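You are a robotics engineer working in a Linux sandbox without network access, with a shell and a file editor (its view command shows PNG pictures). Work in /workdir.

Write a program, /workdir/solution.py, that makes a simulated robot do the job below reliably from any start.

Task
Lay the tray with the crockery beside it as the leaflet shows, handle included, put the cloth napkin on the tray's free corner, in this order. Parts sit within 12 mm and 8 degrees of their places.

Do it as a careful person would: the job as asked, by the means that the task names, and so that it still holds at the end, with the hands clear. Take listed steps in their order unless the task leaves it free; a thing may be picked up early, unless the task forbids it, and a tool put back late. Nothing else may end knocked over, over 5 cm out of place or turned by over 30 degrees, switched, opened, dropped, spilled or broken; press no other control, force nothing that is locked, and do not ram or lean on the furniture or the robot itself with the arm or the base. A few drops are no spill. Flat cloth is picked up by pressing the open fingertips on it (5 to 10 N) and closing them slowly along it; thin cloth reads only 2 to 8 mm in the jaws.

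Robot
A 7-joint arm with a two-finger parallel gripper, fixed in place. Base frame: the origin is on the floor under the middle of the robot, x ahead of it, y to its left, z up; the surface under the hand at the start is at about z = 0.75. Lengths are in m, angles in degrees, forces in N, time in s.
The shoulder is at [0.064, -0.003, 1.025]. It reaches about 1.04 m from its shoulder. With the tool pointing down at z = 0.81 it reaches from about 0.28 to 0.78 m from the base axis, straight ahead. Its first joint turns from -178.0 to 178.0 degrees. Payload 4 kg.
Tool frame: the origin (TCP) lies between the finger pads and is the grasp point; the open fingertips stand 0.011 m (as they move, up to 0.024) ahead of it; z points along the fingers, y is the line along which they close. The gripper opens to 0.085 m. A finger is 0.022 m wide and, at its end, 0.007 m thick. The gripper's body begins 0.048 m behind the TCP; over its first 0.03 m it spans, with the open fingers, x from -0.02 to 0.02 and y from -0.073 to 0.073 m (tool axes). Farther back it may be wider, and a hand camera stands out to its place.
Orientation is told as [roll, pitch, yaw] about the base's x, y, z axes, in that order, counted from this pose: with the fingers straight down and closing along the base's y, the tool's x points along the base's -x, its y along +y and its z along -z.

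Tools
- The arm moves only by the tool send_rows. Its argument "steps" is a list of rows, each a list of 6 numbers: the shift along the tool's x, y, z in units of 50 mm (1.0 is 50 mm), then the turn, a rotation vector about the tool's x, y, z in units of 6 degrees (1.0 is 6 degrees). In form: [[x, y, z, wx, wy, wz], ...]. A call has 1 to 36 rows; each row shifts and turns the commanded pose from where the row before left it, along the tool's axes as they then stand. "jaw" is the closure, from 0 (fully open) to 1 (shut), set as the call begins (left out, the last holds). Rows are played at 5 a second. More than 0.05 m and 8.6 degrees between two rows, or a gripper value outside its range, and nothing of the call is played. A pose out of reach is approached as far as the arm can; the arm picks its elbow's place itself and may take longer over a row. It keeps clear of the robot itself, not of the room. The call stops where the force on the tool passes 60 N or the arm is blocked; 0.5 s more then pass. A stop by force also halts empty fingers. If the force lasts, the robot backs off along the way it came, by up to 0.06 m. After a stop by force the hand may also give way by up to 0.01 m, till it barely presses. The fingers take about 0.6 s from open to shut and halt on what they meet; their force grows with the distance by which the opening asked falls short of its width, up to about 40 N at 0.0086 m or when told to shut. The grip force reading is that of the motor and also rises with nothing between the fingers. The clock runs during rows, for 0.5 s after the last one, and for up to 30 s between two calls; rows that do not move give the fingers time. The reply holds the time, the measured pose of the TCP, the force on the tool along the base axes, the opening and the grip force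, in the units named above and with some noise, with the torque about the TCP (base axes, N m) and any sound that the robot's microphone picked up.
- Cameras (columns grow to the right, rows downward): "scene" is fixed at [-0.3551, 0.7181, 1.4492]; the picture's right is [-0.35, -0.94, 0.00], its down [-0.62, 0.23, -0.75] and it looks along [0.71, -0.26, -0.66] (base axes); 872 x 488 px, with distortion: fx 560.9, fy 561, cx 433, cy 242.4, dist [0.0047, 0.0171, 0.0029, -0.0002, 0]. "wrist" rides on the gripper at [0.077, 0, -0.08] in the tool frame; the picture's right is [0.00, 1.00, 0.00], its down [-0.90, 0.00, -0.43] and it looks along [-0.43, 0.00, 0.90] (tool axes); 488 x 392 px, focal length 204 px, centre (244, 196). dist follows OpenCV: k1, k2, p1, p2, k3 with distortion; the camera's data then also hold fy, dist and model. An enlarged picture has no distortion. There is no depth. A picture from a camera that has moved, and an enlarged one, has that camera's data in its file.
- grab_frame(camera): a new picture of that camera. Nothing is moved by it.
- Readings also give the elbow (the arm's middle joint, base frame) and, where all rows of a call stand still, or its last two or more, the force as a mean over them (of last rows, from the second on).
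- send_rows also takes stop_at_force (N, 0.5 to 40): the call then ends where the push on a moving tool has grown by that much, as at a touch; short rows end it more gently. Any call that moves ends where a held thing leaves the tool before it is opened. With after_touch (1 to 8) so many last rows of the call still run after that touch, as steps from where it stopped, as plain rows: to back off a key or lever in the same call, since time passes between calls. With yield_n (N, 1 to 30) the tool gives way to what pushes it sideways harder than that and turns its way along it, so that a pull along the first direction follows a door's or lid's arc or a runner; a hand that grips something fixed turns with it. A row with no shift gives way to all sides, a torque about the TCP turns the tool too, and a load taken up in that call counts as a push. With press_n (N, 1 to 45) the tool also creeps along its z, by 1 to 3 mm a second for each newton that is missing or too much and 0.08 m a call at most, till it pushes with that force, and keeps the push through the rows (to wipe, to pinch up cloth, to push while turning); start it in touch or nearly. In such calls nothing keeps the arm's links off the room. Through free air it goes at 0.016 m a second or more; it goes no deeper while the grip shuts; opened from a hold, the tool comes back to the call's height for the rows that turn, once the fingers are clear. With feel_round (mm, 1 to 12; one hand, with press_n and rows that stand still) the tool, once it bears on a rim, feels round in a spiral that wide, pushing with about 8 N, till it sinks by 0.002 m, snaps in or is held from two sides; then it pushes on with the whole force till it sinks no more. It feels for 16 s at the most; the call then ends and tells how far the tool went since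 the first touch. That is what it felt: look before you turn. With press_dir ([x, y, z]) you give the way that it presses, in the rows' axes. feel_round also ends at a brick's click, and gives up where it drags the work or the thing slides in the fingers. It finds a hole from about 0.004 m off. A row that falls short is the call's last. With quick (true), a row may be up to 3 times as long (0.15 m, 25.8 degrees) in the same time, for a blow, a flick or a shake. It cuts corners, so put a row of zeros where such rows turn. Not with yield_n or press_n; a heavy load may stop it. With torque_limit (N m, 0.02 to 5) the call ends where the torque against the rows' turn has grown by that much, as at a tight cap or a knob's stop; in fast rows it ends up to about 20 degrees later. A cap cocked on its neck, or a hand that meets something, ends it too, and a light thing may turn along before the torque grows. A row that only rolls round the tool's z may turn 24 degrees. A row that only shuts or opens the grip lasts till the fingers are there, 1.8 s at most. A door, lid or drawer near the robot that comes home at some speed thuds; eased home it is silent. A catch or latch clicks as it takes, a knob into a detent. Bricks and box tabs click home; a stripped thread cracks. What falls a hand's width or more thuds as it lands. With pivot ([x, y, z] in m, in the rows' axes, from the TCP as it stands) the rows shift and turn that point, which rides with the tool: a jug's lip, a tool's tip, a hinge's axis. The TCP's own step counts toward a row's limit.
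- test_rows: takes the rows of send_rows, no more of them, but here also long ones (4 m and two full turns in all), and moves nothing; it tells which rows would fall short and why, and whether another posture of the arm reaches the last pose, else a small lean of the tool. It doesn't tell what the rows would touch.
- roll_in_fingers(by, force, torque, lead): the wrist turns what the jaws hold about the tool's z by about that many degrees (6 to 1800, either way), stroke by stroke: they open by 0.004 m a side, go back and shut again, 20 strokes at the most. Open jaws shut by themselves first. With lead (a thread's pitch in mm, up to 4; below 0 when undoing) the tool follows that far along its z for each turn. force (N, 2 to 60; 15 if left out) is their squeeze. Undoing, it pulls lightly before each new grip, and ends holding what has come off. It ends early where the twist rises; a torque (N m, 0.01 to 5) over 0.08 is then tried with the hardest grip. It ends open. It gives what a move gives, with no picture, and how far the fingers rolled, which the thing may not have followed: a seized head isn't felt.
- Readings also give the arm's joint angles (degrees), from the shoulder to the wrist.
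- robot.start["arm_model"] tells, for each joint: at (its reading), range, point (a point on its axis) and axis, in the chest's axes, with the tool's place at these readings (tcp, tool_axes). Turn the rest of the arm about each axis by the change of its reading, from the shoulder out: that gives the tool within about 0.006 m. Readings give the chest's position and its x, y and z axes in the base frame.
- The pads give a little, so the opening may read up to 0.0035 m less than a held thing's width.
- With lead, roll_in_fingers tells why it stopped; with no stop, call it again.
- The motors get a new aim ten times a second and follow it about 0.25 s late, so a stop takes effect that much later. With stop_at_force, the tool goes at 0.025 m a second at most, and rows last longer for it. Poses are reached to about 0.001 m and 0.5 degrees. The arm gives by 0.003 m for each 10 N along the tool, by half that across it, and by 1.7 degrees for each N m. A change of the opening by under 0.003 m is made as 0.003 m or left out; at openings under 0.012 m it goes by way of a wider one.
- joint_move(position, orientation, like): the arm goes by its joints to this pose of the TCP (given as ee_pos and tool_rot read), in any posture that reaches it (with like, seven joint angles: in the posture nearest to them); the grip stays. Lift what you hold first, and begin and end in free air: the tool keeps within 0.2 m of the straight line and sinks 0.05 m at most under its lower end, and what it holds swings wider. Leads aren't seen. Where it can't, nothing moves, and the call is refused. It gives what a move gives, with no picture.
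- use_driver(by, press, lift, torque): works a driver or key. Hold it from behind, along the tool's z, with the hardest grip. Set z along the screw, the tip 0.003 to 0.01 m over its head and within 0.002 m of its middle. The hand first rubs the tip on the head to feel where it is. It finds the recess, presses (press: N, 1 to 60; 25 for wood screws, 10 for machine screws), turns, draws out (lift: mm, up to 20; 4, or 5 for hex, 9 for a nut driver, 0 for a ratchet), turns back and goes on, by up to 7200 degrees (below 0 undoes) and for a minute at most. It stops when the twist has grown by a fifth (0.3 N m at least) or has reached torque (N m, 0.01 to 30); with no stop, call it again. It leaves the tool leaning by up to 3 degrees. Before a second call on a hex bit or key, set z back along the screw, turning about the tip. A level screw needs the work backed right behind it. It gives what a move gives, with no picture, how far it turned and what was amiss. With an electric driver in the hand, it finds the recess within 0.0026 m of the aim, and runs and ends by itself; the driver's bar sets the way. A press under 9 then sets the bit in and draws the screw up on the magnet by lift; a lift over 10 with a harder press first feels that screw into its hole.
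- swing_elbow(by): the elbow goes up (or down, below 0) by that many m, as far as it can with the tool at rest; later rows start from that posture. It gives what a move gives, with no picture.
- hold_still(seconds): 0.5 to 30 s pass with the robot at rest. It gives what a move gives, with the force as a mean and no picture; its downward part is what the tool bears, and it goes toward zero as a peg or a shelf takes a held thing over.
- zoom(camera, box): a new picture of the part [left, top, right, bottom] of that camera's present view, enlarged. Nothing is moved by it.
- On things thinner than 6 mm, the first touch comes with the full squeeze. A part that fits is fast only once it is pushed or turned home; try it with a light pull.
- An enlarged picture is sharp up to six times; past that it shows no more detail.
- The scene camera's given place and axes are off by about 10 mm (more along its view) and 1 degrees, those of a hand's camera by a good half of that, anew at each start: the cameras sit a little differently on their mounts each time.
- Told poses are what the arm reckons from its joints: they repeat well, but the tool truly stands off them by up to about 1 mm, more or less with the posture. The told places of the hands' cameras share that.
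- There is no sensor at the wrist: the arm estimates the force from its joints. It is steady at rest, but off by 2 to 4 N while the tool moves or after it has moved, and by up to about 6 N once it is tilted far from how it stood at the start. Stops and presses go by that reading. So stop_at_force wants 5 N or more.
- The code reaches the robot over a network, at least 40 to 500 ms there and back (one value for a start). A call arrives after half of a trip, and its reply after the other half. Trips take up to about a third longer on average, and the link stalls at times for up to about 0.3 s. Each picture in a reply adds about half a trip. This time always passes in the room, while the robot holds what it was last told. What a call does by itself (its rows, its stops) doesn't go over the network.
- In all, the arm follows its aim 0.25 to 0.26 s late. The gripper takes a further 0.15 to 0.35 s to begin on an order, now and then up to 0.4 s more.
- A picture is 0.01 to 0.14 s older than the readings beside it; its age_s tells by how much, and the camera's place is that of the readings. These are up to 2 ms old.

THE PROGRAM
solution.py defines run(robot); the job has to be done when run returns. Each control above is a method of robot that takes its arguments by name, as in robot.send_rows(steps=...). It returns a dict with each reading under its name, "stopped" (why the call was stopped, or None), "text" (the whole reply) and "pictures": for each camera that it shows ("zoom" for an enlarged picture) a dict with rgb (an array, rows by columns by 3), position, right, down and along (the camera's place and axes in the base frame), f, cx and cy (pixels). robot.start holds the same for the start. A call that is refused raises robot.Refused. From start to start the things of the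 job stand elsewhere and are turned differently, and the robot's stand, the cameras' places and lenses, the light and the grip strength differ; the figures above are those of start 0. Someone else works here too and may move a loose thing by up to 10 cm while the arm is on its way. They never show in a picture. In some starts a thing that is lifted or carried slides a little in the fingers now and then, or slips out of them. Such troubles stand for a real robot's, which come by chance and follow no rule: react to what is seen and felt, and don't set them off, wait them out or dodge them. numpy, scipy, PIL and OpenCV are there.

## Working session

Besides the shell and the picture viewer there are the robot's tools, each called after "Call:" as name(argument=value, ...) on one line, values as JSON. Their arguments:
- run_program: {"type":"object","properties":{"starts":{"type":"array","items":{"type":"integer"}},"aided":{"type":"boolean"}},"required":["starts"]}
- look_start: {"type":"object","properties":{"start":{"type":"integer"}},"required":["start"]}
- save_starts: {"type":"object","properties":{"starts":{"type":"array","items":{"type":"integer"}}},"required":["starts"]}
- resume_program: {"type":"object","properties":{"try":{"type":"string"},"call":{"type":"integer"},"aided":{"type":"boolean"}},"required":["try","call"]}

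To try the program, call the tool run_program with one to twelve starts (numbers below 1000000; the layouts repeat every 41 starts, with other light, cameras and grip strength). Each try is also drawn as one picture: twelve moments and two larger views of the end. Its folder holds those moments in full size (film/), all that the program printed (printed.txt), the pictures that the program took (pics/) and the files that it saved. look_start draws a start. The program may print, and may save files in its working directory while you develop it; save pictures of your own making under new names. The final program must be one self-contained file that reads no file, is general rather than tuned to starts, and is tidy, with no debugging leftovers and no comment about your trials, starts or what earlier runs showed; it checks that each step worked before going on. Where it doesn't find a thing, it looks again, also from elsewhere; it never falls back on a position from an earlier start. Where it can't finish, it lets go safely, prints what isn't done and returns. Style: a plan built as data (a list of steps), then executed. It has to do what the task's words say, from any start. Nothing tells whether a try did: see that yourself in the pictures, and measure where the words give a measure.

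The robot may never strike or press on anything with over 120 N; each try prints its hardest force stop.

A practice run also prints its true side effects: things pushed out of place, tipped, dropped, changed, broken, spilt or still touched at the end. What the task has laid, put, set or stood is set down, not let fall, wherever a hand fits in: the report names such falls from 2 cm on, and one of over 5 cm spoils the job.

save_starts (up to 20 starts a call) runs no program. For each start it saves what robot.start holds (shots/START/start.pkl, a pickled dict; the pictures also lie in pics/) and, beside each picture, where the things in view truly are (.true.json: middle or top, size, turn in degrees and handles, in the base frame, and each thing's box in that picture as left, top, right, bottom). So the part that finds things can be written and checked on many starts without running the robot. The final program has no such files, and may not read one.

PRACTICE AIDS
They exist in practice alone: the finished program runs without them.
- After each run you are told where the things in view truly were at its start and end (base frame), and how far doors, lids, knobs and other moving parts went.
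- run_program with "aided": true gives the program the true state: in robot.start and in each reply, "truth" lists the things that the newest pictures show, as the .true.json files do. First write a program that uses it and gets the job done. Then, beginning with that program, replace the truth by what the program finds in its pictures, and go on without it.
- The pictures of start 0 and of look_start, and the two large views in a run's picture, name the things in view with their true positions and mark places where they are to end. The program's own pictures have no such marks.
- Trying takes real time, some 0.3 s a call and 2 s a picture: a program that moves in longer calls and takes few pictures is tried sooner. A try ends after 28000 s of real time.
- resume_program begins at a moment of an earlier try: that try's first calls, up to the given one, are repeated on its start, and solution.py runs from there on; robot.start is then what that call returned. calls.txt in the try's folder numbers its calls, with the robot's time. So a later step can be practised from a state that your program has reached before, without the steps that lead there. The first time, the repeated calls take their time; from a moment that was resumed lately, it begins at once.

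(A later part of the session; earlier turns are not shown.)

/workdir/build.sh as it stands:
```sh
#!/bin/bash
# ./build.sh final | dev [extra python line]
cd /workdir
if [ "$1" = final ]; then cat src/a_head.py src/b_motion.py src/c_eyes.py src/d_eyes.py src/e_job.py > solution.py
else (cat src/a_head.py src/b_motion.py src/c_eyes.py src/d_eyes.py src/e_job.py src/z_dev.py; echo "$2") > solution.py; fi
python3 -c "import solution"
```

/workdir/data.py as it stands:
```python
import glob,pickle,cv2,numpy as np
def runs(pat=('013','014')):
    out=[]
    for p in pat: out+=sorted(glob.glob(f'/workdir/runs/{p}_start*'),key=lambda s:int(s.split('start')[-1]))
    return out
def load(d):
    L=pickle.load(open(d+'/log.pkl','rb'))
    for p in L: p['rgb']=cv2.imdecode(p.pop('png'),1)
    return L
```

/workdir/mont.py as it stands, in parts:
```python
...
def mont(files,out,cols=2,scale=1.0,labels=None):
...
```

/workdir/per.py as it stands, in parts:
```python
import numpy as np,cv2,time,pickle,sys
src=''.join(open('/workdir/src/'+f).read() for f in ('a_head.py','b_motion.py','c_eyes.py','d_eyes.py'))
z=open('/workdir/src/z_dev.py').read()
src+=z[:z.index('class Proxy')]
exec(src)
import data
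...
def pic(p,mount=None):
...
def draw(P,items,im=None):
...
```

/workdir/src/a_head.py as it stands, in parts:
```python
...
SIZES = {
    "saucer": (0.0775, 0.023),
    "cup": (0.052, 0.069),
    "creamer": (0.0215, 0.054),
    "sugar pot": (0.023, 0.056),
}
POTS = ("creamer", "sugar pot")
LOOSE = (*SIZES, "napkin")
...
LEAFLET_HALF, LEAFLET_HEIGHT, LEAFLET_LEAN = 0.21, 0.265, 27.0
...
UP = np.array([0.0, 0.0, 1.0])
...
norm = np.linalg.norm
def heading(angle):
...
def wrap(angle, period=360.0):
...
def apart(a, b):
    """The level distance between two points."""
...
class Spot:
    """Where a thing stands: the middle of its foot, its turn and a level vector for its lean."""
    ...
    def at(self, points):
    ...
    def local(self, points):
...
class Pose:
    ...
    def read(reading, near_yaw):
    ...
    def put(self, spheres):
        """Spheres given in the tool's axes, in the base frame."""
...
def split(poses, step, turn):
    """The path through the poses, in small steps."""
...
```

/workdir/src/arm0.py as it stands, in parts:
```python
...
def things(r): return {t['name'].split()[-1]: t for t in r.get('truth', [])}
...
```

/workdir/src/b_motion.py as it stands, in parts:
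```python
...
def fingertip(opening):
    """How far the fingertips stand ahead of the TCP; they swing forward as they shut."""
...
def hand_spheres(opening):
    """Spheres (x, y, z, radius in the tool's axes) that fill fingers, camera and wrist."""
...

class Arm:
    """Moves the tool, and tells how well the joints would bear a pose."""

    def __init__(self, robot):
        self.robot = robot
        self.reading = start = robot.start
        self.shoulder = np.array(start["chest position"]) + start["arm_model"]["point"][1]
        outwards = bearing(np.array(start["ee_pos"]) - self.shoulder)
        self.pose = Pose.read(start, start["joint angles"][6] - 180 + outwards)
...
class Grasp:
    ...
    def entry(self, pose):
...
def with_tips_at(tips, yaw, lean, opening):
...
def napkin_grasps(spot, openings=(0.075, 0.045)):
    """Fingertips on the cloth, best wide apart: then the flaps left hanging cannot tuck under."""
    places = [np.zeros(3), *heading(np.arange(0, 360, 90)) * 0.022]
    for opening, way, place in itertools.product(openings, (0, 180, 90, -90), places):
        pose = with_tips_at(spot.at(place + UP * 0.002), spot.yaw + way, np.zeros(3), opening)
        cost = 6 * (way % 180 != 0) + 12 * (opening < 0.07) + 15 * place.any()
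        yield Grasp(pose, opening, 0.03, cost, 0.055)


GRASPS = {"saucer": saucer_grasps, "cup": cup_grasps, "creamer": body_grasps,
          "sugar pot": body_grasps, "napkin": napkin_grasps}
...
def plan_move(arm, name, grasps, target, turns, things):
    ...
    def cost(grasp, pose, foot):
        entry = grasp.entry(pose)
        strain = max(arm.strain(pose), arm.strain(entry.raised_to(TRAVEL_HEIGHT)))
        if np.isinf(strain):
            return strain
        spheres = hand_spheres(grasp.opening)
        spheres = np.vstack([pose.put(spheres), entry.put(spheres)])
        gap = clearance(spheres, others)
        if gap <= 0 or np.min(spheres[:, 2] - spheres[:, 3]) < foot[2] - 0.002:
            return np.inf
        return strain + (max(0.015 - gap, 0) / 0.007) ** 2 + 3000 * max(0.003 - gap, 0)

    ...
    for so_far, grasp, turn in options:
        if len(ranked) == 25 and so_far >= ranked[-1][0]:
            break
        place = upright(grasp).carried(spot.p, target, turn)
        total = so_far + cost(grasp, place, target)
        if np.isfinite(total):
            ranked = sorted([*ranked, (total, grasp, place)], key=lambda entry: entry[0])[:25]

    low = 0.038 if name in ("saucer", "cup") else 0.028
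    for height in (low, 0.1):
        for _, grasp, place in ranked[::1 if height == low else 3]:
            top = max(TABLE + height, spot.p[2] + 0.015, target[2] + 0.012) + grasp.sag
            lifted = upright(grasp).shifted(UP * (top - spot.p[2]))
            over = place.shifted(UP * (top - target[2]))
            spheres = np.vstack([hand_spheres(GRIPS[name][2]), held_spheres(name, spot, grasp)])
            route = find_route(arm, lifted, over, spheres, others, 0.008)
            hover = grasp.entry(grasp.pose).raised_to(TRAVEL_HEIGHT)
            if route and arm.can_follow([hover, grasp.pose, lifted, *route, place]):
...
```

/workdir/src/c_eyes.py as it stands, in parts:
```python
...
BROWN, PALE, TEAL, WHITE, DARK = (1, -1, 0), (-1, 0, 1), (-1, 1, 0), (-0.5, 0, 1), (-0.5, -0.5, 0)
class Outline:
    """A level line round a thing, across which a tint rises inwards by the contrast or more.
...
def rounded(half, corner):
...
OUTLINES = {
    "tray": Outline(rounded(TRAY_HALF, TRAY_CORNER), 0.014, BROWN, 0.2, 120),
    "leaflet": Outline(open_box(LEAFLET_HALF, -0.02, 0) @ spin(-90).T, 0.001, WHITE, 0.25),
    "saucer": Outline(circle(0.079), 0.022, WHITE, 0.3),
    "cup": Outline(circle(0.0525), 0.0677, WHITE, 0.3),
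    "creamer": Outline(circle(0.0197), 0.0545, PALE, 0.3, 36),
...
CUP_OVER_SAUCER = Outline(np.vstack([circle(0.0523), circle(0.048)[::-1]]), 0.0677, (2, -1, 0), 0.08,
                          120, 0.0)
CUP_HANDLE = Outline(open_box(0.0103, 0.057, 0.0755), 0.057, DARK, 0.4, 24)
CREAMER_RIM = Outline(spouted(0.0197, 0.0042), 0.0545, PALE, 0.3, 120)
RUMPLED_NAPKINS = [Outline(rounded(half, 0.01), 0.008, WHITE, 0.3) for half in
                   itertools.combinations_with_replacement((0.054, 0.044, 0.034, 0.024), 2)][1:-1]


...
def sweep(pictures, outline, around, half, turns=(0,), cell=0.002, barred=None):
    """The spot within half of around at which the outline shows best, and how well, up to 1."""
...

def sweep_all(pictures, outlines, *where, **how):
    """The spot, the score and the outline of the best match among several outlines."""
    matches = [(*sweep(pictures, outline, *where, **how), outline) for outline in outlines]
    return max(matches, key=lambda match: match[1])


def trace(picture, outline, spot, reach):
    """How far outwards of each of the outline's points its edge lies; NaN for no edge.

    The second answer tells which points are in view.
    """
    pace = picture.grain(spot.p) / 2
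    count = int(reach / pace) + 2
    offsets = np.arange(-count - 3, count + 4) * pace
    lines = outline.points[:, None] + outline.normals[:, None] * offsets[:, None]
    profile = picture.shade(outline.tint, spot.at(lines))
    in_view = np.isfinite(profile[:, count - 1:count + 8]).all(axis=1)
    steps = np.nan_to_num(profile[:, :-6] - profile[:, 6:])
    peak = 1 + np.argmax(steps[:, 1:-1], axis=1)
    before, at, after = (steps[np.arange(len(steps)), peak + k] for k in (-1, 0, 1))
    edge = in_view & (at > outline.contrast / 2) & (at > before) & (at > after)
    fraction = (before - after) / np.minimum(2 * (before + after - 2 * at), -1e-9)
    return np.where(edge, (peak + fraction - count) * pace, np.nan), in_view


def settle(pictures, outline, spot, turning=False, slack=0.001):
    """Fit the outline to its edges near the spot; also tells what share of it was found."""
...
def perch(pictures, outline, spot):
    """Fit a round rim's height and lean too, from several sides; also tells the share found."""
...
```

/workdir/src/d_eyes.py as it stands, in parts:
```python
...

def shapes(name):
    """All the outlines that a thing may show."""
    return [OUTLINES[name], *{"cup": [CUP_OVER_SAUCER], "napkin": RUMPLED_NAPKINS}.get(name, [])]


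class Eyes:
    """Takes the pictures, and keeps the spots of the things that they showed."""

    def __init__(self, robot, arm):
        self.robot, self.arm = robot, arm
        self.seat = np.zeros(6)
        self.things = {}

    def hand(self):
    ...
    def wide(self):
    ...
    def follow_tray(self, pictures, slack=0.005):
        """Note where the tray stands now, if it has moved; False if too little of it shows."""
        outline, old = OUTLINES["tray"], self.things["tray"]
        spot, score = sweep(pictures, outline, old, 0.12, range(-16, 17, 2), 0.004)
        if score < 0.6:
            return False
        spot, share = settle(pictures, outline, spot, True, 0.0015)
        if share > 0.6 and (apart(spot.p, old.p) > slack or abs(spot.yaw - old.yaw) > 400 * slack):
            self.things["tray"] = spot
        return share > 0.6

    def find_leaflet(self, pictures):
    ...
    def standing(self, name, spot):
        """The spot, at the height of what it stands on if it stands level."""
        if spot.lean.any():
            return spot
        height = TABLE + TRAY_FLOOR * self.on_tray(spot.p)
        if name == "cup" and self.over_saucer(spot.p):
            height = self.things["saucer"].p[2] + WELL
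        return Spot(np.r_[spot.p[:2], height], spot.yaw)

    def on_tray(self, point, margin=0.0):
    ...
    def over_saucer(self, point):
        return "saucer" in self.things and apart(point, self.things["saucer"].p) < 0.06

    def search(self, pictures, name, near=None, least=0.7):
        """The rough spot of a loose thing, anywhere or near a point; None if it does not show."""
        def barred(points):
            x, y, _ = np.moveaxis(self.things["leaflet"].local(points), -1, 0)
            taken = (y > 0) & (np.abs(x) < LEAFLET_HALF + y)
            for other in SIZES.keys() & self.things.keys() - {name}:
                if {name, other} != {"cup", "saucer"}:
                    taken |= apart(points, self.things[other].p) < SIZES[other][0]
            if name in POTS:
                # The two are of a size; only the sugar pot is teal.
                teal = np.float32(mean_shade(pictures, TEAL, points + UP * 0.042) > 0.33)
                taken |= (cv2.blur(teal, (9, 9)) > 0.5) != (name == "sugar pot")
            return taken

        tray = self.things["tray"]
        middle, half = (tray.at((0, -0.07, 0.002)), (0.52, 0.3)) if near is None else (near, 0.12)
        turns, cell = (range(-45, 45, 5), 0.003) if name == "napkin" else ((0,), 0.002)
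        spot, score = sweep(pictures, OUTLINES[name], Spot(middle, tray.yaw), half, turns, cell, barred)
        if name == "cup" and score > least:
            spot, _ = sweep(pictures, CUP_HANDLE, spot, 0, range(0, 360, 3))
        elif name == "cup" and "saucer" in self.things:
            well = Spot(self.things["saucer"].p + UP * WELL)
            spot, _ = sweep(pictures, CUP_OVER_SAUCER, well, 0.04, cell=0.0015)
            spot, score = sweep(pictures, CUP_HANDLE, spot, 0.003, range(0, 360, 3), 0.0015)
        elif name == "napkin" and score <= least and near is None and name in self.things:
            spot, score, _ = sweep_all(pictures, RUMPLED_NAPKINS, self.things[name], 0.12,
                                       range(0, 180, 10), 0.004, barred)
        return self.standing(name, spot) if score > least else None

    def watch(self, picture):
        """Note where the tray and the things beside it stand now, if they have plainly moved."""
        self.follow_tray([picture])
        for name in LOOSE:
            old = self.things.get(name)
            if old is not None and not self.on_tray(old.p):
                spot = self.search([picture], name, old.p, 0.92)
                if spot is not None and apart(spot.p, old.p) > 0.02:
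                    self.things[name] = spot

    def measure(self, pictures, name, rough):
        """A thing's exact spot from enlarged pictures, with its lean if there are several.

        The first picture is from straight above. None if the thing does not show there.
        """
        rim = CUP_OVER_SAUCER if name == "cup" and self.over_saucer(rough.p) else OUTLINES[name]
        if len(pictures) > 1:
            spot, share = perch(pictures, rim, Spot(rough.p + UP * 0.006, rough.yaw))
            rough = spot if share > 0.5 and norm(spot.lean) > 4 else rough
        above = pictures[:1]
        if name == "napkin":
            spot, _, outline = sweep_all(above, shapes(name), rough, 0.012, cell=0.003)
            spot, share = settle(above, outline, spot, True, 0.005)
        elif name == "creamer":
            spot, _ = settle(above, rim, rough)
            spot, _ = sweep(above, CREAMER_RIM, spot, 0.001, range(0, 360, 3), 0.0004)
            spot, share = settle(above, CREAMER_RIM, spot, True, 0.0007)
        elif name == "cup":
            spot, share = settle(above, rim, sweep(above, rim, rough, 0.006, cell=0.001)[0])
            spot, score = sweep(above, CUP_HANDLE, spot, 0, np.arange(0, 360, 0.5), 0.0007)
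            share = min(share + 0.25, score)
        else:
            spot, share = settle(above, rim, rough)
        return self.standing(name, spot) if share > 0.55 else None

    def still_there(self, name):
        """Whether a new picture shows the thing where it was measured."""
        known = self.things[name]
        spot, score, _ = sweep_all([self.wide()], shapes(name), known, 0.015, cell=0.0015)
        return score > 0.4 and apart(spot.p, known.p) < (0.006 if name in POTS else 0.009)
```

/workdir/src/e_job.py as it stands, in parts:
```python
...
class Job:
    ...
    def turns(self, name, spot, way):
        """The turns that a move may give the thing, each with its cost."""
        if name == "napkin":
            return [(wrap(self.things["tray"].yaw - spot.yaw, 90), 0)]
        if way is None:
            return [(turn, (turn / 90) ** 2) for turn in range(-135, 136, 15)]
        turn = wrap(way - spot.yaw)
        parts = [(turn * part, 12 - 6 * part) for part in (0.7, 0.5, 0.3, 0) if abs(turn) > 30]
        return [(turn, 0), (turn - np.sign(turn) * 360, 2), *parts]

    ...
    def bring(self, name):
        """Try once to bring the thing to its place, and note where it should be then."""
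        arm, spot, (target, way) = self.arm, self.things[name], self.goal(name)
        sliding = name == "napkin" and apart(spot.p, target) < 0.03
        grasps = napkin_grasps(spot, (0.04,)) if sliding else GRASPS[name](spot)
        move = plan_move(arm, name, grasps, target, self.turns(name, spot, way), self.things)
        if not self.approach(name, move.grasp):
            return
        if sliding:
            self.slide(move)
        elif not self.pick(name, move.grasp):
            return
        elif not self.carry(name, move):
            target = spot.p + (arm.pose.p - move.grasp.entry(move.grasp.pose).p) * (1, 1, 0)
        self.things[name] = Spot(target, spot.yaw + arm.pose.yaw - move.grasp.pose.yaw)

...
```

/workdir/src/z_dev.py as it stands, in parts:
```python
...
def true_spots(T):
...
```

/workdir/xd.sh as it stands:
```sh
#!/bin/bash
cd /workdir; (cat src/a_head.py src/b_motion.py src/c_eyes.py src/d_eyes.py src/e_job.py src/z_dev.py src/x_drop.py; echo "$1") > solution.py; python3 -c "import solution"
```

View /workdir/tmp/a.png

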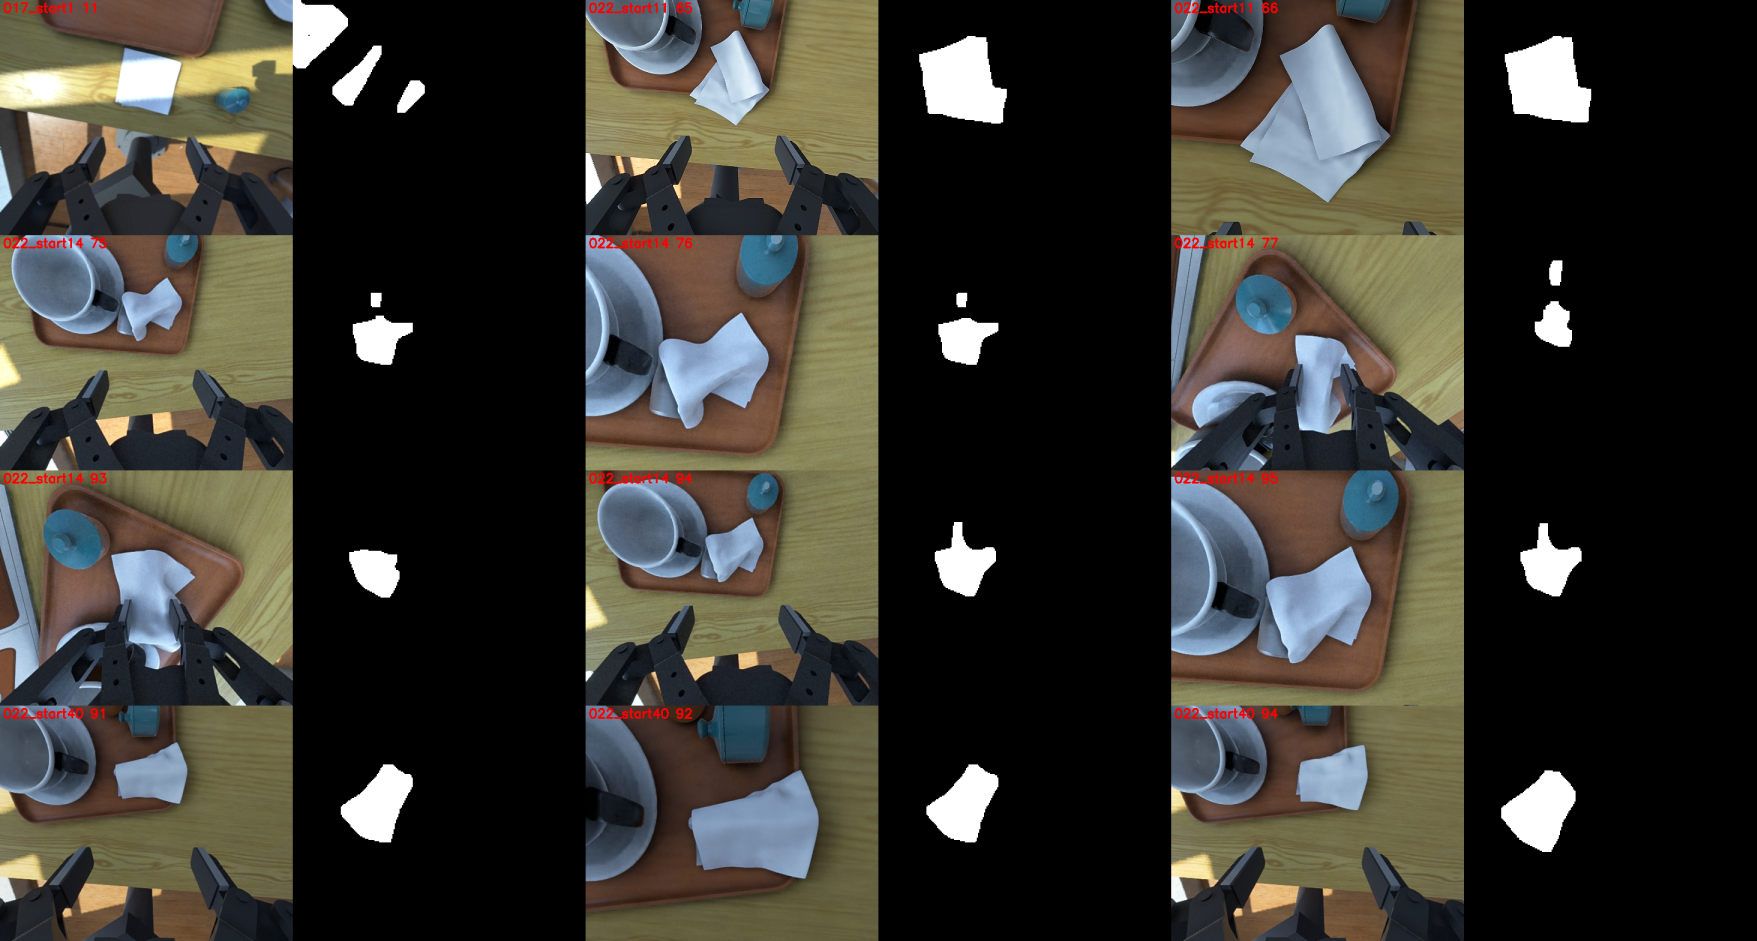

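```bash
cd /workdir && python3 - <<'E'
def sub(f, a, b):
    s = open(f).read(); assert s.count(a) == 1, (f, a, s.count(a)); open(f, 'w').write(s.replace(a, b))
C='src/c_eyes.py'; D='src/d_eyes.py'; B='src/b_motion.py'; J='src/e_job.py'
sub(C,'''RUMPLED_NAPKINS = [Outline(rounded(half, 0.01), 0.008, WHITE, 0.3) for half in
                   itertools.combinations_with_replacement((0.054, 0.044, 0.034, 0.024), 2)][1:-1]
''','')
s=open(C).read(); a=s.index('def sweep_all'); b=s.index('def trace'); open(C,'w').write(s[:a]+s[b:])
s=open(D).read(); a=s.index('def shapes'); b=s.index('class Eyes'); open(D,'w').write(s[:a]+s[b:])
sub(D,'''            self.things["tray"] = spot
        return share > 0.6
''','''            for name in LOOSE:
                if name in self.things and self.on_tray(self.things[name].p):
                    rider = self.things[name]
                    self.things[name] = Spot(spot.at(old.local(rider.p)),
                                             rider.yaw + spot.yaw - old.yaw, rider.lean)
            self.things["tray"] = spot
        return share > 0.6
''')
sub(D,'''    def search(self, pictures, name, near=None, least=0.7):''','''    def on_leaflet(self, points):
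        x, y, _ = np.moveaxis(self.things["leaflet"].local(points), -1, 0)
        return (y > 0) & (np.abs(x) < LEAFLET_HALF + y)

    def rim(self, name, spot):
        """The outline that a thing shows at that spot."""
        return CUP_OVER_SAUCER if name == "cup" and self.over_saucer(spot.p) else OUTLINES[name]

    def cloth(self, picture, near):
        """The spot of a rumpled napkin: the nearest pale patch that is no other thing, or None."""
        cell = 0.002
        x, y = np.mgrid[-75:76, -75:76] * cell
        grid = near + np.dstack([x, y, np.full_like(x, 0.006)])
        shade = picture.shade(PALE, grid)
        if np.isnan(shade).all():
            return None
        pale = (shade > np.nanpercentile(shade, 20) + 0.45) & ~self.on_leaflet(grid)
        rays = (picture.place - grid) / (picture.place - grid)[..., 2:]
        for name in SIZES.keys() & self.things.keys():
            radius, height = SIZES[name]
            for rise in np.linspace(0, height, 4):
                pale &= apart(grid + rays * rise, self.things[name].p) > radius + 0.003
        pale = cv2.morphologyEx(np.uint8(pale), cv2.MORPH_OPEN, np.ones((7, 7), np.uint8))
        count, labels = cv2.connectedComponents(pale)
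        patches = [grid[labels == label] for label in range(1, count)]
        patches = [patch for patch in patches if 0.003 < len(patch) * cell ** 2 < 0.025]
        if not patches:
            return None
        patch = min(patches, key=lambda patch: apart(patch.mean(axis=0), near))
        square, yaw = self.things["tray"].yaw, cv2.minAreaRect(np.float32(patch[:, :2]))[2]
        return self.standing("napkin", Spot(patch.mean(axis=0), square + wrap(yaw - square, 90)))

    def search(self, pictures, name, near=None, least=0.7):''')
sub(D,'''            x, y, _ = np.moveaxis(self.things["leaflet"].local(points), -1, 0)
            taken = (y > 0) & (np.abs(x) < LEAFLET_HALF + y)
''','''            taken = self.on_leaflet(points)
''')
sub(D,'''            spot, score, _ = sweep_all(pictures, RUMPLED_NAPKINS, self.things[name], 0.12,
                                       range(0, 180, 10), 0.004, barred)
''','''            return self.cloth(pictures[0], self.things[name].p)
''')
sub(D,'''        rim = CUP_OVER_SAUCER if name == "cup" and self.over_saucer(rough.p) else OUTLINES[name]
''','''        rim = self.rim(name, rough)
''')
sub(D,'''            spot, _, outline = sweep_all(above, shapes(name), rough, 0.012, cell=0.003)
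            spot, share = settle(above, outline, spot, True, 0.005)
''','''            spot, share = settle(above, rim, rough, True, 0.004)
            rumpled = self.cloth(pictures[0], rough.p) if share < 0.8 else None
            if rumpled is not None:
                return rumpled
''')
sub(D,'''        known = self.things[name]
        spot, score, _ = sweep_all([self.wide()], shapes(name), known, 0.015, cell=0.0015)
        return score > 0.4 and apart(spot.p, known.p) < (0.006 if name in POTS else 0.009)
''','''        known, picture = self.things[name], self.wide()
        spot, score = sweep([picture], self.rim(name, known), known, 0.015, cell=0.0015)
        if score > 0.4 and apart(spot.p, known.p) < (0.006 if name in POTS else 0.009):
            return True
        rumpled = self.cloth(picture, known.p) if name == "napkin" else None
        return rumpled is not None and apart(rumpled.p, known.p) < 0.02
''')
sub(B,'''    places = [np.zeros(3), *heading(np.arange(0, 360, 90)) * 0.022]
    for opening, way, place in itertools.product(openings, (0, 180, 90, -90), places):
        pose = with_tips_at(spot.at(place + UP * 0.002), spot.yaw + way, np.zeros(3), opening)
        cost = 6 * (way % 180 != 0) + 12 * (opening < 0.07) + 15 * place.any()
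''','''    ring = heading(np.arange(0, 360, 45))
    places = [np.zeros(3), *ring * 0.018, *ring * 0.032]
    for opening, way, place in itertools.product(openings, range(0, 360, 30), places):
        pose = with_tips_at(spot.at(place + UP * 0.002), spot.yaw + way, np.zeros(3), opening)
        cost = 6 * (way % 180 != 0) + 4 * (way % 90 != 0) + 12 * (opening < 0.07) + 900 * norm(place)
''')
sub(B,'''        spheres = hand_spheres(grasp.opening)
        spheres = np.vstack([pose.put(spheres), entry.put(spheres)])
''','''        spheres = np.vstack([hand_spheres(grasp.opening), jaw_spheres(grasp.opening)])
        spheres = np.vstack([pose.put(spheres), entry.put(spheres)])
''')
sub(B,'''class Arm:''','''def jaw_spheres(opening):
    """Spheres that fill the gap between the fingertips."""
    return np.array([(x, y, fingertip(opening) - 0.004, 0.004) for x in (-0.007, 0.007)
                     for y in np.linspace(-0.5, 0.5, 7) * opening])


class Arm:''')
sub(B,'''    low = 0.038 if name in ("saucer", "cup") else 0.028
''','''    low = {"saucer": 0.038, "cup": 0.046}.get(name, 0.028)
''')
sub(J,'''            return [(wrap(self.things["tray"].yaw - spot.yaw, 90), 0)]
''','''            turn = wrap(self.things["tray"].yaw - spot.yaw, 90)
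            return [(turn, 0), (turn - 90, 8), (turn + 90, 8)]
''')
sub(J,'''        sliding = name == "napkin" and apart(spot.p, target) < 0.03
        grasps = napkin_grasps(spot, (0.04,)) if sliding else GRASPS[name](spot)
''','''        sliding = name == "napkin" and self.eyes.on_tray(spot.p) and apart(spot.p, target) < 0.09
        grasps = GRASPS[name](spot)
        if sliding:
            grasps = [grasp for grasp in napkin_grasps(spot, (0.04, 0.02))
                      if self.eyes.on_tray(grasp.pose.p)]
''')
E
cat > t35.py <<'E'
from per import *
import glob,os
res={}
for d in sorted(glob.glob('runs/0*')):
    if int(d[5:8])<int(sys.argv[1]) or int(d[5:8]) in (18,19) or not os.path.exists(d+'/log.pkl'): continue
    L=pickle.load(open(d+'/log.pkl','rb')); last={}
    for i,p in enumerate(L):
        if p['cam']!='wrist' or 'napkin' not in p['truth'] or 'napkin' not in (p['things'] or {}): continue
        name=p['tag'].split(' ',1)[-1]; entry=p['tag'].split()[0] in ('pick','approach')
        if not (name=='napkin' and p['zoom'] or entry and name in ('napkin','cup')): continue
        e=Eyes(None,None); e.things={k:Spot(*v) for k,v in p['things'].items()}; T=true_spots(p['truth'])
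        t=p['truth'][name.split()[-1]]; key=(name,entry,tuple(t['centre']))
        if key in last: continue
        last[key]=1
        def P(q): q['rgb']=cv2.imdecode(q['png'],1); return pic(q,q['seat'])
        if entry:
            e.wide=lambda: P(p); off=apart(e.things[name].p,T[name].p)*1000; r=bool(e.still_there(name))
            if r!=(off<15): print(d[5:],i,'ENTRY',name,'off %.0f'%off,r,t.get('lies_open'),t.get('tilt'))
            res.setdefault('entry '+name,[]).append(r==(off<15)); continue
        rough=e.search([P(L[i-1])],'napkin'); Z=P(p)
        if rough is None: print(d[5:],i,'no rough',t['lies_open']); continue
        share=settle([Z],OUTLINES['napkin'],rough,True,0.004)[1]; s=e.measure([Z],'napkin',rough)
        er=999 if s is None else apart(s.p,np.array(t['centre']))*1000
        res.setdefault('err',[]).append(er)
        if er>4 or share<0.85: print(d[5:],i,t['lies_open'],'share %.2f rough %.0f err %.1f'%(share,apart(rough.p,np.array(t['centre']))*1000,er))
for k,v in res.items(): print(k,len(v),np.mean(v).round(2))
E
python3 t35.py 15; python3 t20.py 2>&1 | tail -3; cat t20.py | head -30
```

```text
016_start15 46 0.26 share 0.78 rough 1 err 0.5
017_start1 52 0.24 share 0.72 rough 6 err 2.2
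017_start13 56 0.25 share 0.73 rough 2 err 0.9
017_start13 59 0.25 share 0.67 rough 2 err 1.5
017_start13 62 0.26 share 0.72 rough 1 err 0.3
017_start3 46 0.23 share 0.67 rough 15 err 3.2
017_start8 50 0.23 share 0.72 rough 6 err 6.3
020_start14 49 0.22 share 0.55 rough 4 err 3.5
020_start14 52 0.14 share 0.20 rough 7 err 7.7
020_start22 56 0.26 share 0.78 rough 1 err 0.8
020_start28 52 0.27 share 0.83 rough 1 err 1.5
020_start40 49 0.22 share 0.60 rough 4 err 4.0
022_start11 66 0.33 share 0.55 rough 18 err 9.3
022_start11 67 ENTRY napkin off 19 True 0.33 None
022_start11 69 0.27 share 0.62 rough 8 err 2.9
022_start11 84 0.27 share 0.35 rough 2 err 2.6
022_start11 90 0.26 share 0.37 rough 3 err 2.1
022_start14 73 0.19 share 0.47 rough 15 err 14.7
022_start14 76 0.15 share 0.18 rough 35 err 35.7
022_start14 95 0.17 share 0.23 rough 34 err 40.3
022_start40 89 0.21 share 0.48 rough 7 err 7.1
022_start40 92 0.18 share 0.35 rough 12 err 11.5
022_start40 93 ENTRY napkin off 28 True 0.18 None
022_start40 95 0.2 share 0.22 rough 18 err 18.1
022_start40 98 ENTRY napkin off 4 False 0.2 None
022_start40 100 0.2 share 0.38 rough 11 err 11.1
022_start5 44 ENTRY cup off 3 False None 9
022_start5 71 0.21 share 0.52 rough 3 err 3.2
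022_start5 75 0.18 share 0.33 rough 10 err 999.0
entry cup 33 0.97
err 43 28.16
entry napkin 32 0.91
    m=plan_move(arm,'napkin',nap,tg,[(wrap(tray.yaw-nap.yaw,90),0)],T)
  File "<string>", line 475, in plan_move
TypeError: 'Spot' object is not iterable
from per import *
import glob,json
class R:
    def test_rows(s,**k): return {}
for st in range(41):
    r=R(); r.start=pickle.load(open(f'shots/{st}/start.pkl','rb')); arm=Arm(r)
    J=json.load(open(glob.glob(f'shots/{st}/pics/*scene.true.json')[0])); J=J if isinstance(J,list) else J.get('things',J)
    T=true_spots({t['name'].split()[-1]:t for t in J}); tray=T['tray']
    for n,(x,y,w) in LEAFLET.items(): T[n]=Spot(tray.at((x,y,TRAY_FLOOR+WELL*(n=='cup'))),tray.yaw+(w or 0))
    nap=T['napkin']; tg=tray.at((0.083,-0.032,TRAY_FLOOR))
    arm.pose=pose_to_view(arm,nap.p,0.25)
    m=plan_move(arm,'napkin',nap,tg,[(wrap(tray.yaw-nap.yaw,90),0)],T)
    others={k:v for k,v in T.items() if k!='napkin'}
    g={k:round(1000*clearance(m.place.put(hand_spheres(0.078)),{k:v})) for k,v in others.items()}
    print(st,round(wrap(m.place.yaw-tray.yaw)),g,'lift %.3f'%(m.route[0].p[2]-m.grasp.pose.p[2]),'strain %.1f'%arm.strain(m.place))
```

```bash
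cd /workdir && cat > t36.py <<'E'
from per import *
ims=[];labs=[]
for d in sys.argv[1:]:
    L=data.load('runs/'+d)
    for i,p in enumerate(L):
        if not (p['tag'].startswith('look_round') and p['zoom'] and i+4<len(L) and all(L[i+k]['tag']==p['tag'] and L[i+k]['zoom'] for k in (2,4)) and (L[i-2]['tag']!=p['tag'] or not L[i-2]['zoom'] or apart(np.array(p['position']),np.array(p['truth'][p['tag'].split()[-1]]['centre']))<0.03)): continue
        name=p['tag'].split(' ',1)[1]; t=p['truth'][name.split()[-1]]
        e=Eyes(None,None); e.seat=p['seat']; e.things={k:Spot(*v) for k,v in p['things'].items()}
        Z=[pic(L[i+k],e.seat) for k in (0,2,4)]; rough=e.search([pic(L[i-1],e.seat)],name)
        if rough is None: print(d,i,name,'no rough'); continue
        out=[]
        for o in ([OUTLINES[name],CUP_OVER_SAUCER] if name=='cup' else [OUTLINES[name]]):
            s,share=perch(Z,o,Spot(rough.p+UP*0.006,rough.yaw)); s2,sh2=settle(Z[:1],o,s); out.append('perch %.2f lean %.1f settle %.2f hd %.2f'%(share,norm(s.lean),sh2,sweep(Z[:1],CUP_HANDLE,s2,0,np.arange(0,360,1),0.0007)[1]))
        m=e.measure(Z,name,rough)
        print(d,i,name,'tilt',t['tilt'],'rough %.0f'%(apart(rough.p,true_spots(p['truth'])[name].p)*1000),' | '.join(out),None if m is None else 'lean %.1f'%norm(m.lean))
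        if name=='cup': ims.append(draw(Z[0],[(o,s)])); labs.append('%s %d'%(d,i))
mont(ims,'tmp/a.png',cols=4,scale=0.8,labels=labs)
E
python3 t36.py 022_start{14,40,11,5}
```

```text
022_start14 19 saucer tilt 23 rough 6 perch 1.00 lean 22.8 settle 1.00 hd 0.13 lean 22.8
022_start14 28 saucer tilt 0 rough 0 perch 1.00 lean 0.2 settle 1.00 hd 0.10 lean 0.0
022_start14 43 cup tilt 5 rough 2 perch 0.57 lean 5.1 settle 0.58 hd 0.81 | perch 0.88 lean 4.7 settle 0.92 hd 0.95 lean 4.7
022_start40 19 saucer tilt 13 rough 4 perch 1.00 lean 12.8 settle 1.00 hd 0.15 lean 12.8
022_start40 36 cup tilt 5 rough 2 perch 0.58 lean 5.5 settle 0.60 hd 0.64 | perch 0.85 lean 3.9 settle 0.90 hd 0.67 None
022_start40 42 cup tilt 5 rough 2 perch 0.66 lean 4.9 settle 0.67 hd 0.53 | perch 0.87 lean 3.7 settle 0.93 hd 0.57 None
022_start40 44 cup tilt 5 rough 3 perch 0.54 lean 5.5 settle 0.60 hd 0.71 | perch 0.85 lean 3.8 settle 0.92 hd 0.80 None
022_start40 51 cup tilt 5 rough 3 perch 0.67 lean 3.5 settle 0.60 hd 0.77 | perch 0.87 lean 4.3 settle 0.93 hd 0.75 lean 4.3
022_start40 53 cup tilt 5 rough 3 perch 0.62 lean 4.9 settle 0.57 hd 0.69 | perch 0.87 lean 4.3 settle 0.92 hd 0.72 lean 4.3
022_start40 62 cup tilt 3 rough 1 perch 0.65 lean 2.0 settle 0.53 hd 0.91 | perch 0.87 lean 2.8 settle 0.89 hd 0.88 lean 0.0
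022_start11 19 saucer tilt 16 rough 4 perch 1.00 lean 15.5 settle 1.00 hd 0.20 lean 15.5
022_start11 34 cup tilt 5 rough 1 perch 0.73 lean 8.0 settle 0.70 hd 0.94 | perch 0.79 lean 4.7 settle 0.84 hd 0.98 lean 4.7
022_start11 49 creamer tilt 19 rough 10 perch 0.64 lean 18.6 settle 0.61 hd 0.18 lean 18.6
022_start5 19 saucer tilt 1 rough 2 perch 1.00 lean 1.0 settle 1.00 hd 0.09 lean 0.0
022_start5 39 cup tilt 9 rough 34 perch 0.00 lean 0.0 settle 0.08 hd 0.26 | perch 0.00 lean 0.0 settle 0.23 hd 0.46 None
022_start5 54 creamer tilt 20 rough 6 perch 0.62 lean 18.3 settle 0.58 hd 0.21 lean 18.3
```

View /workdir/tmp/a.png

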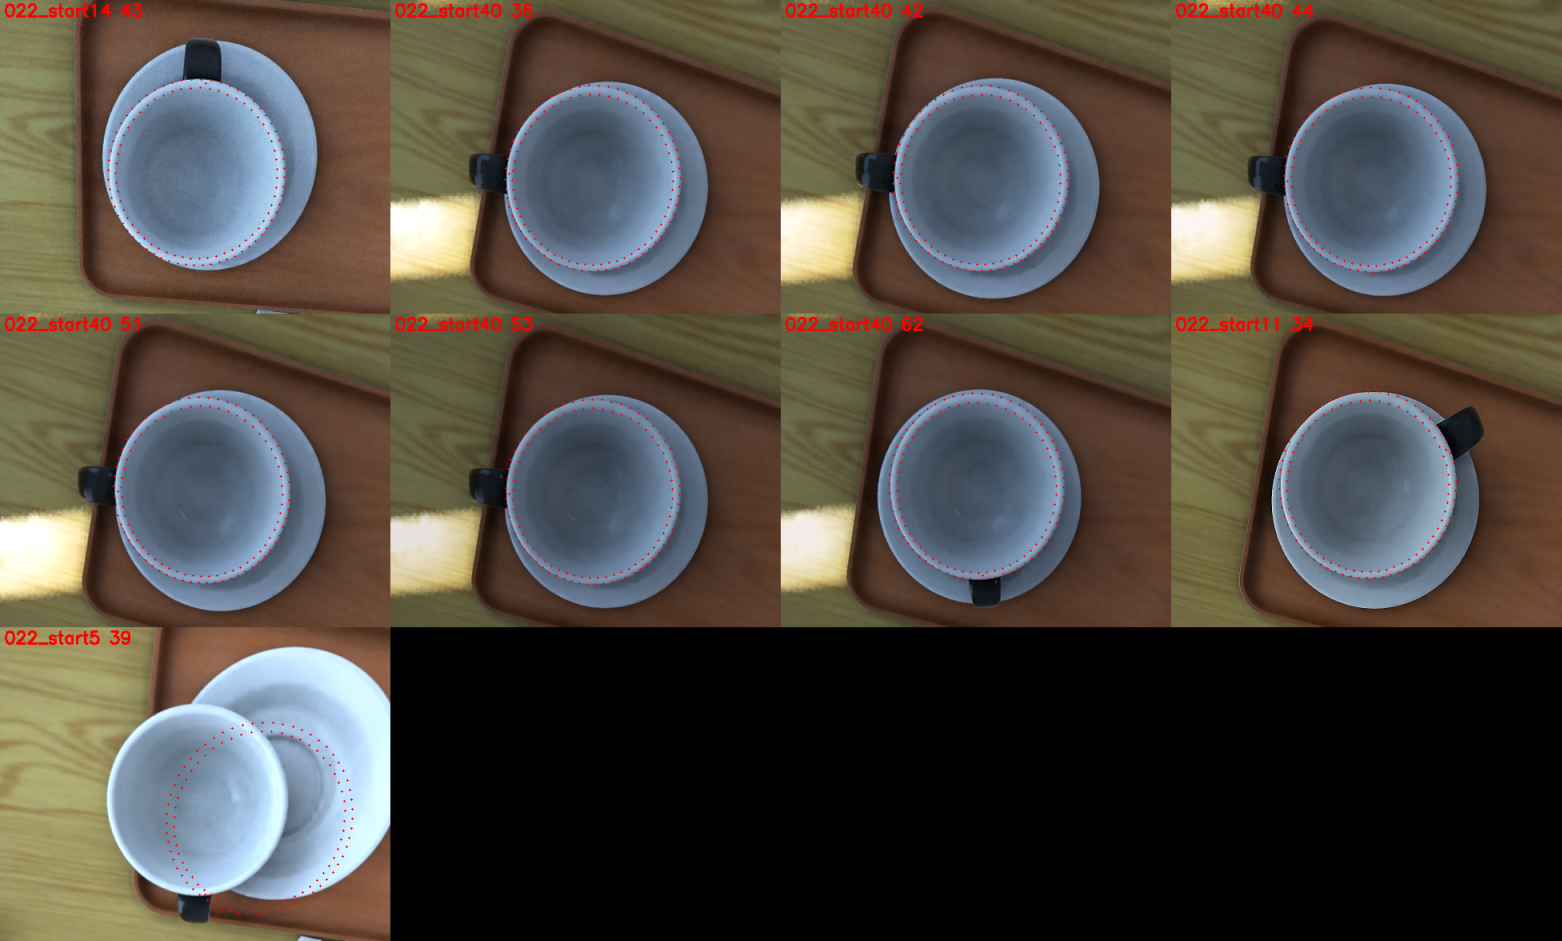

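```bash
cd /workdir && python3 - <<'E'
def sub(f, a, b):
    s = open(f).read(); assert s.count(a) == 1, (f, a, s.count(a)); open(f, 'w').write(s.replace(a, b))
C='src/c_eyes.py'; D='src/d_eyes.py'
sub(C,"0.057, DARK, 0.4, 24)","0.057, DARK, 0.3, 24)")
sub(D,'''        """The spot, at the height of what it stands on if it stands level."""
        if spot.lean.any():
            return spot
''','''        """The spot, level and at the height of what it stands on."""
''')
sub(D,"self.things[\"saucer\"].p) < 0.06","self.things[\"saucer\"].p) < 0.09")
sub(D,"well, 0.04, cell=0.0015)","well, 0.08, cell=0.0015)")
sub(D,"rough = spot if share > 0.5 and norm(spot.lean) > 4 else rough","rough = spot if share > 0.5 else rough")
sub(D,'''        return self.standing(name, spot) if share > 0.55 else None
''','''        if norm(spot.lean) < 4:
            spot = self.standing(name, Spot(spot.at(UP * rim.height), spot.yaw))
        return spot if share > 0.55 else None
''')
sub(D,'''        spot, score = sweep([picture], self.rim(name, known), known, 0.015, cell=0.0015)
        if score > 0.4 and apart(spot.p, known.p) < (0.006 if name in POTS else 0.009):
            return True
''','''        for outline in {OUTLINES[name], self.rim(name, known)}:
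            spot, score = sweep([picture], outline, known, 0.015, cell=0.0015)
            if score > 0.4 and apart(spot.p, known.p) < (0.006 if name in POTS else 0.009):
                return True
''')
E
python3 t36.py 022_start{14,40,11,5} | sed -E 's/perch.*\|//' ; cat > t37.py <<'E'
from per import *
import glob,os
from multiprocessing import Pool
def one(d):
    L=pickle.load(open(d+'/log.pkl','rb')); last={}; out=[]
    for i,p in enumerate(L):
        if not(p['zoom'] and p['tag'].startswith('find') and p['cam']=='wrist') or p['things'] is None: continue
        name=p['tag'].split(' ',1)[1]
        if name not in sys.argv[1].split(','): continue
        T=true_spots(p['truth']); t=p['truth'][name.split()[-1]]; key=(name,tuple(t['centre']))
        if key in last or t.get('tilt',0)>3: continue
        last[key]=1
        e=Eyes(None,None); e.things={k:Spot(*v) for k,v in p['things'].items()}
        def P(q): q['rgb']=cv2.imdecode(q['png'],1); return pic(q,q['seat'])
        rough=e.search([P(L[i-1])],name)
        if rough is None: out.append((d,i,name,999,999)); continue
        s=e.measure([P(p)],name,rough)
        out.append((d,i,name,998,998) if s is None else (d,i,name,apart(s.p,T[name].p)*1000,abs(wrap(s.yaw-T[name].yaw)) if name in('cup','creamer') else 0))
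    return out
if __name__=='__main__':
    D=[d for d in sorted(glob.glob('runs/0*')) if int(d[5:8])>=15 and int(d[5:8]) not in (18,19) and os.path.exists(d+'/log.pkl')]
    R=sum(Pool(2).map(one,D),[])
    for r in R:
        if r[3]>3.5 or r[4]>2.5: print(r)
    print(len(R),np.median([r[3:] for r in R],0))
E
time python3 t37.py cup
```

```text
022_start14 19 saucer tilt 23 rough 6 perch 1.00 lean 22.8 settle 1.00 hd 0.16 lean 22.8
022_start14 28 saucer tilt 0 rough 0 perch 1.00 lean 0.2 settle 1.00 hd 0.13 lean 0.0
022_start14 43 cup tilt 5 rough 2  perch 0.88 lean 4.7 settle 0.92 hd 0.97 lean 4.7
022_start40 19 saucer tilt 13 rough 4 perch 1.00 lean 12.8 settle 1.00 hd 0.20 lean 12.8
022_start40 36 cup tilt 5 rough 2  perch 0.85 lean 3.9 settle 0.90 hd 0.70 lean 0.0
022_start40 42 cup tilt 5 rough 3  perch 0.87 lean 3.6 settle 0.93 hd 0.61 lean 0.0
022_start40 44 cup tilt 5 rough 2  perch 0.86 lean 3.9 settle 0.93 hd 0.78 lean 0.0
022_start40 51 cup tilt 5 rough 3  perch 0.87 lean 4.3 settle 0.93 hd 0.83 lean 4.3
022_start40 53 cup tilt 5 rough 3  perch 0.87 lean 4.3 settle 0.92 hd 0.78 lean 4.3
022_start40 62 cup tilt 3 rough 1  perch 0.87 lean 2.8 settle 0.89 hd 0.89 lean 0.0
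022_start11 19 saucer tilt 16 rough 4 perch 1.00 lean 15.5 settle 1.00 hd 0.23 lean 15.5
022_start11 34 cup tilt 5 rough 1  perch 0.79 lean 4.7 settle 0.84 hd 0.99 lean 4.7
022_start11 49 creamer tilt 19 rough 10 perch 0.64 lean 18.6 settle 0.61 hd 0.24 lean 18.6
022_start5 19 saucer tilt 1 rough 2 perch 1.00 lean 1.0 settle 1.00 hd 0.12 lean 0.0
022_start5 39 cup tilt 9 rough 6  perch 0.85 lean 8.4 settle 0.91 hd 0.72 lean 8.4
022_start5 54 creamer tilt 20 rough 6 perch 0.62 lean 18.3 settle 0.58 hd 0.22 lean 18.3
47 [1.38818314 0.39185242]
real	0m10.520s
user	0m18.730s
sys	0m0.629s
```

```bash
cd /workdir && ./build.sh dev && sed -i "s/plan_move(arm,'napkin',nap,tg,/plan_move(arm,'napkin',napkin_grasps(nap),tg,/" t20.py && time python3 t20.py | cut -c1-170 | awk 'NR%4==1'
```

```text
0 -180 {'saucer': 51, 'cup': 35, 'creamer': 13, 'sugar pot': 12, 'tray': 23, 'leaflet': 106} lift 0.083 strain 0.0
4 -180 {'saucer': 51, 'cup': 35, 'creamer': 13, 'sugar pot': 12, 'tray': 23, 'leaflet': 106} lift 0.083 strain 0.0
8 180 {'saucer': 51, 'cup': 35, 'creamer': 13, 'sugar pot': 12, 'tray': 23, 'leaflet': 106} lift 0.083 strain 0.0
12 -180 {'saucer': 51, 'cup': 35, 'creamer': 13, 'sugar pot': 12, 'tray': 23, 'leaflet': 106} lift 0.083 strain 0.0
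16 -180 {'saucer': 51, 'cup': 35, 'creamer': 13, 'sugar pot': 12, 'tray': 23, 'leaflet': 106} lift 0.083 strain 0.0
20 -180 {'saucer': 51, 'cup': 35, 'creamer': 13, 'sugar pot': 12, 'tray': 23, 'leaflet': 106} lift 0.083 strain 0.0
24 -180 {'saucer': 51, 'cup': 35, 'creamer': 13, 'sugar pot': 12, 'tray': 23, 'leaflet': 106} lift 0.083 strain 0.0
28 -180 {'saucer': 51, 'cup': 35, 'creamer': 13, 'sugar pot': 12, 'tray': 23, 'leaflet': 106} lift 0.083 strain 0.0
32 -180 {'saucer': 51, 'cup': 35, 'creamer': 13, 'sugar pot': 12, 'tray': 23, 'leaflet': 106} lift 0.083 strain 0.0
36 -180 {'saucer': 51, 'cup': 35, 'creamer': 13, 'sugar pot': 12, 'tray': 23, 'leaflet': 106} lift 0.083 strain 0.0
40 -180 {'saucer': 51, 'cup': 35, 'creamer': 13, 'sugar pot': 12, 'tray': 23, 'leaflet': 106} lift 0.083 strain 0.0
real	0m8.109s
user	0m8.266s
sys	0m0.030s
```

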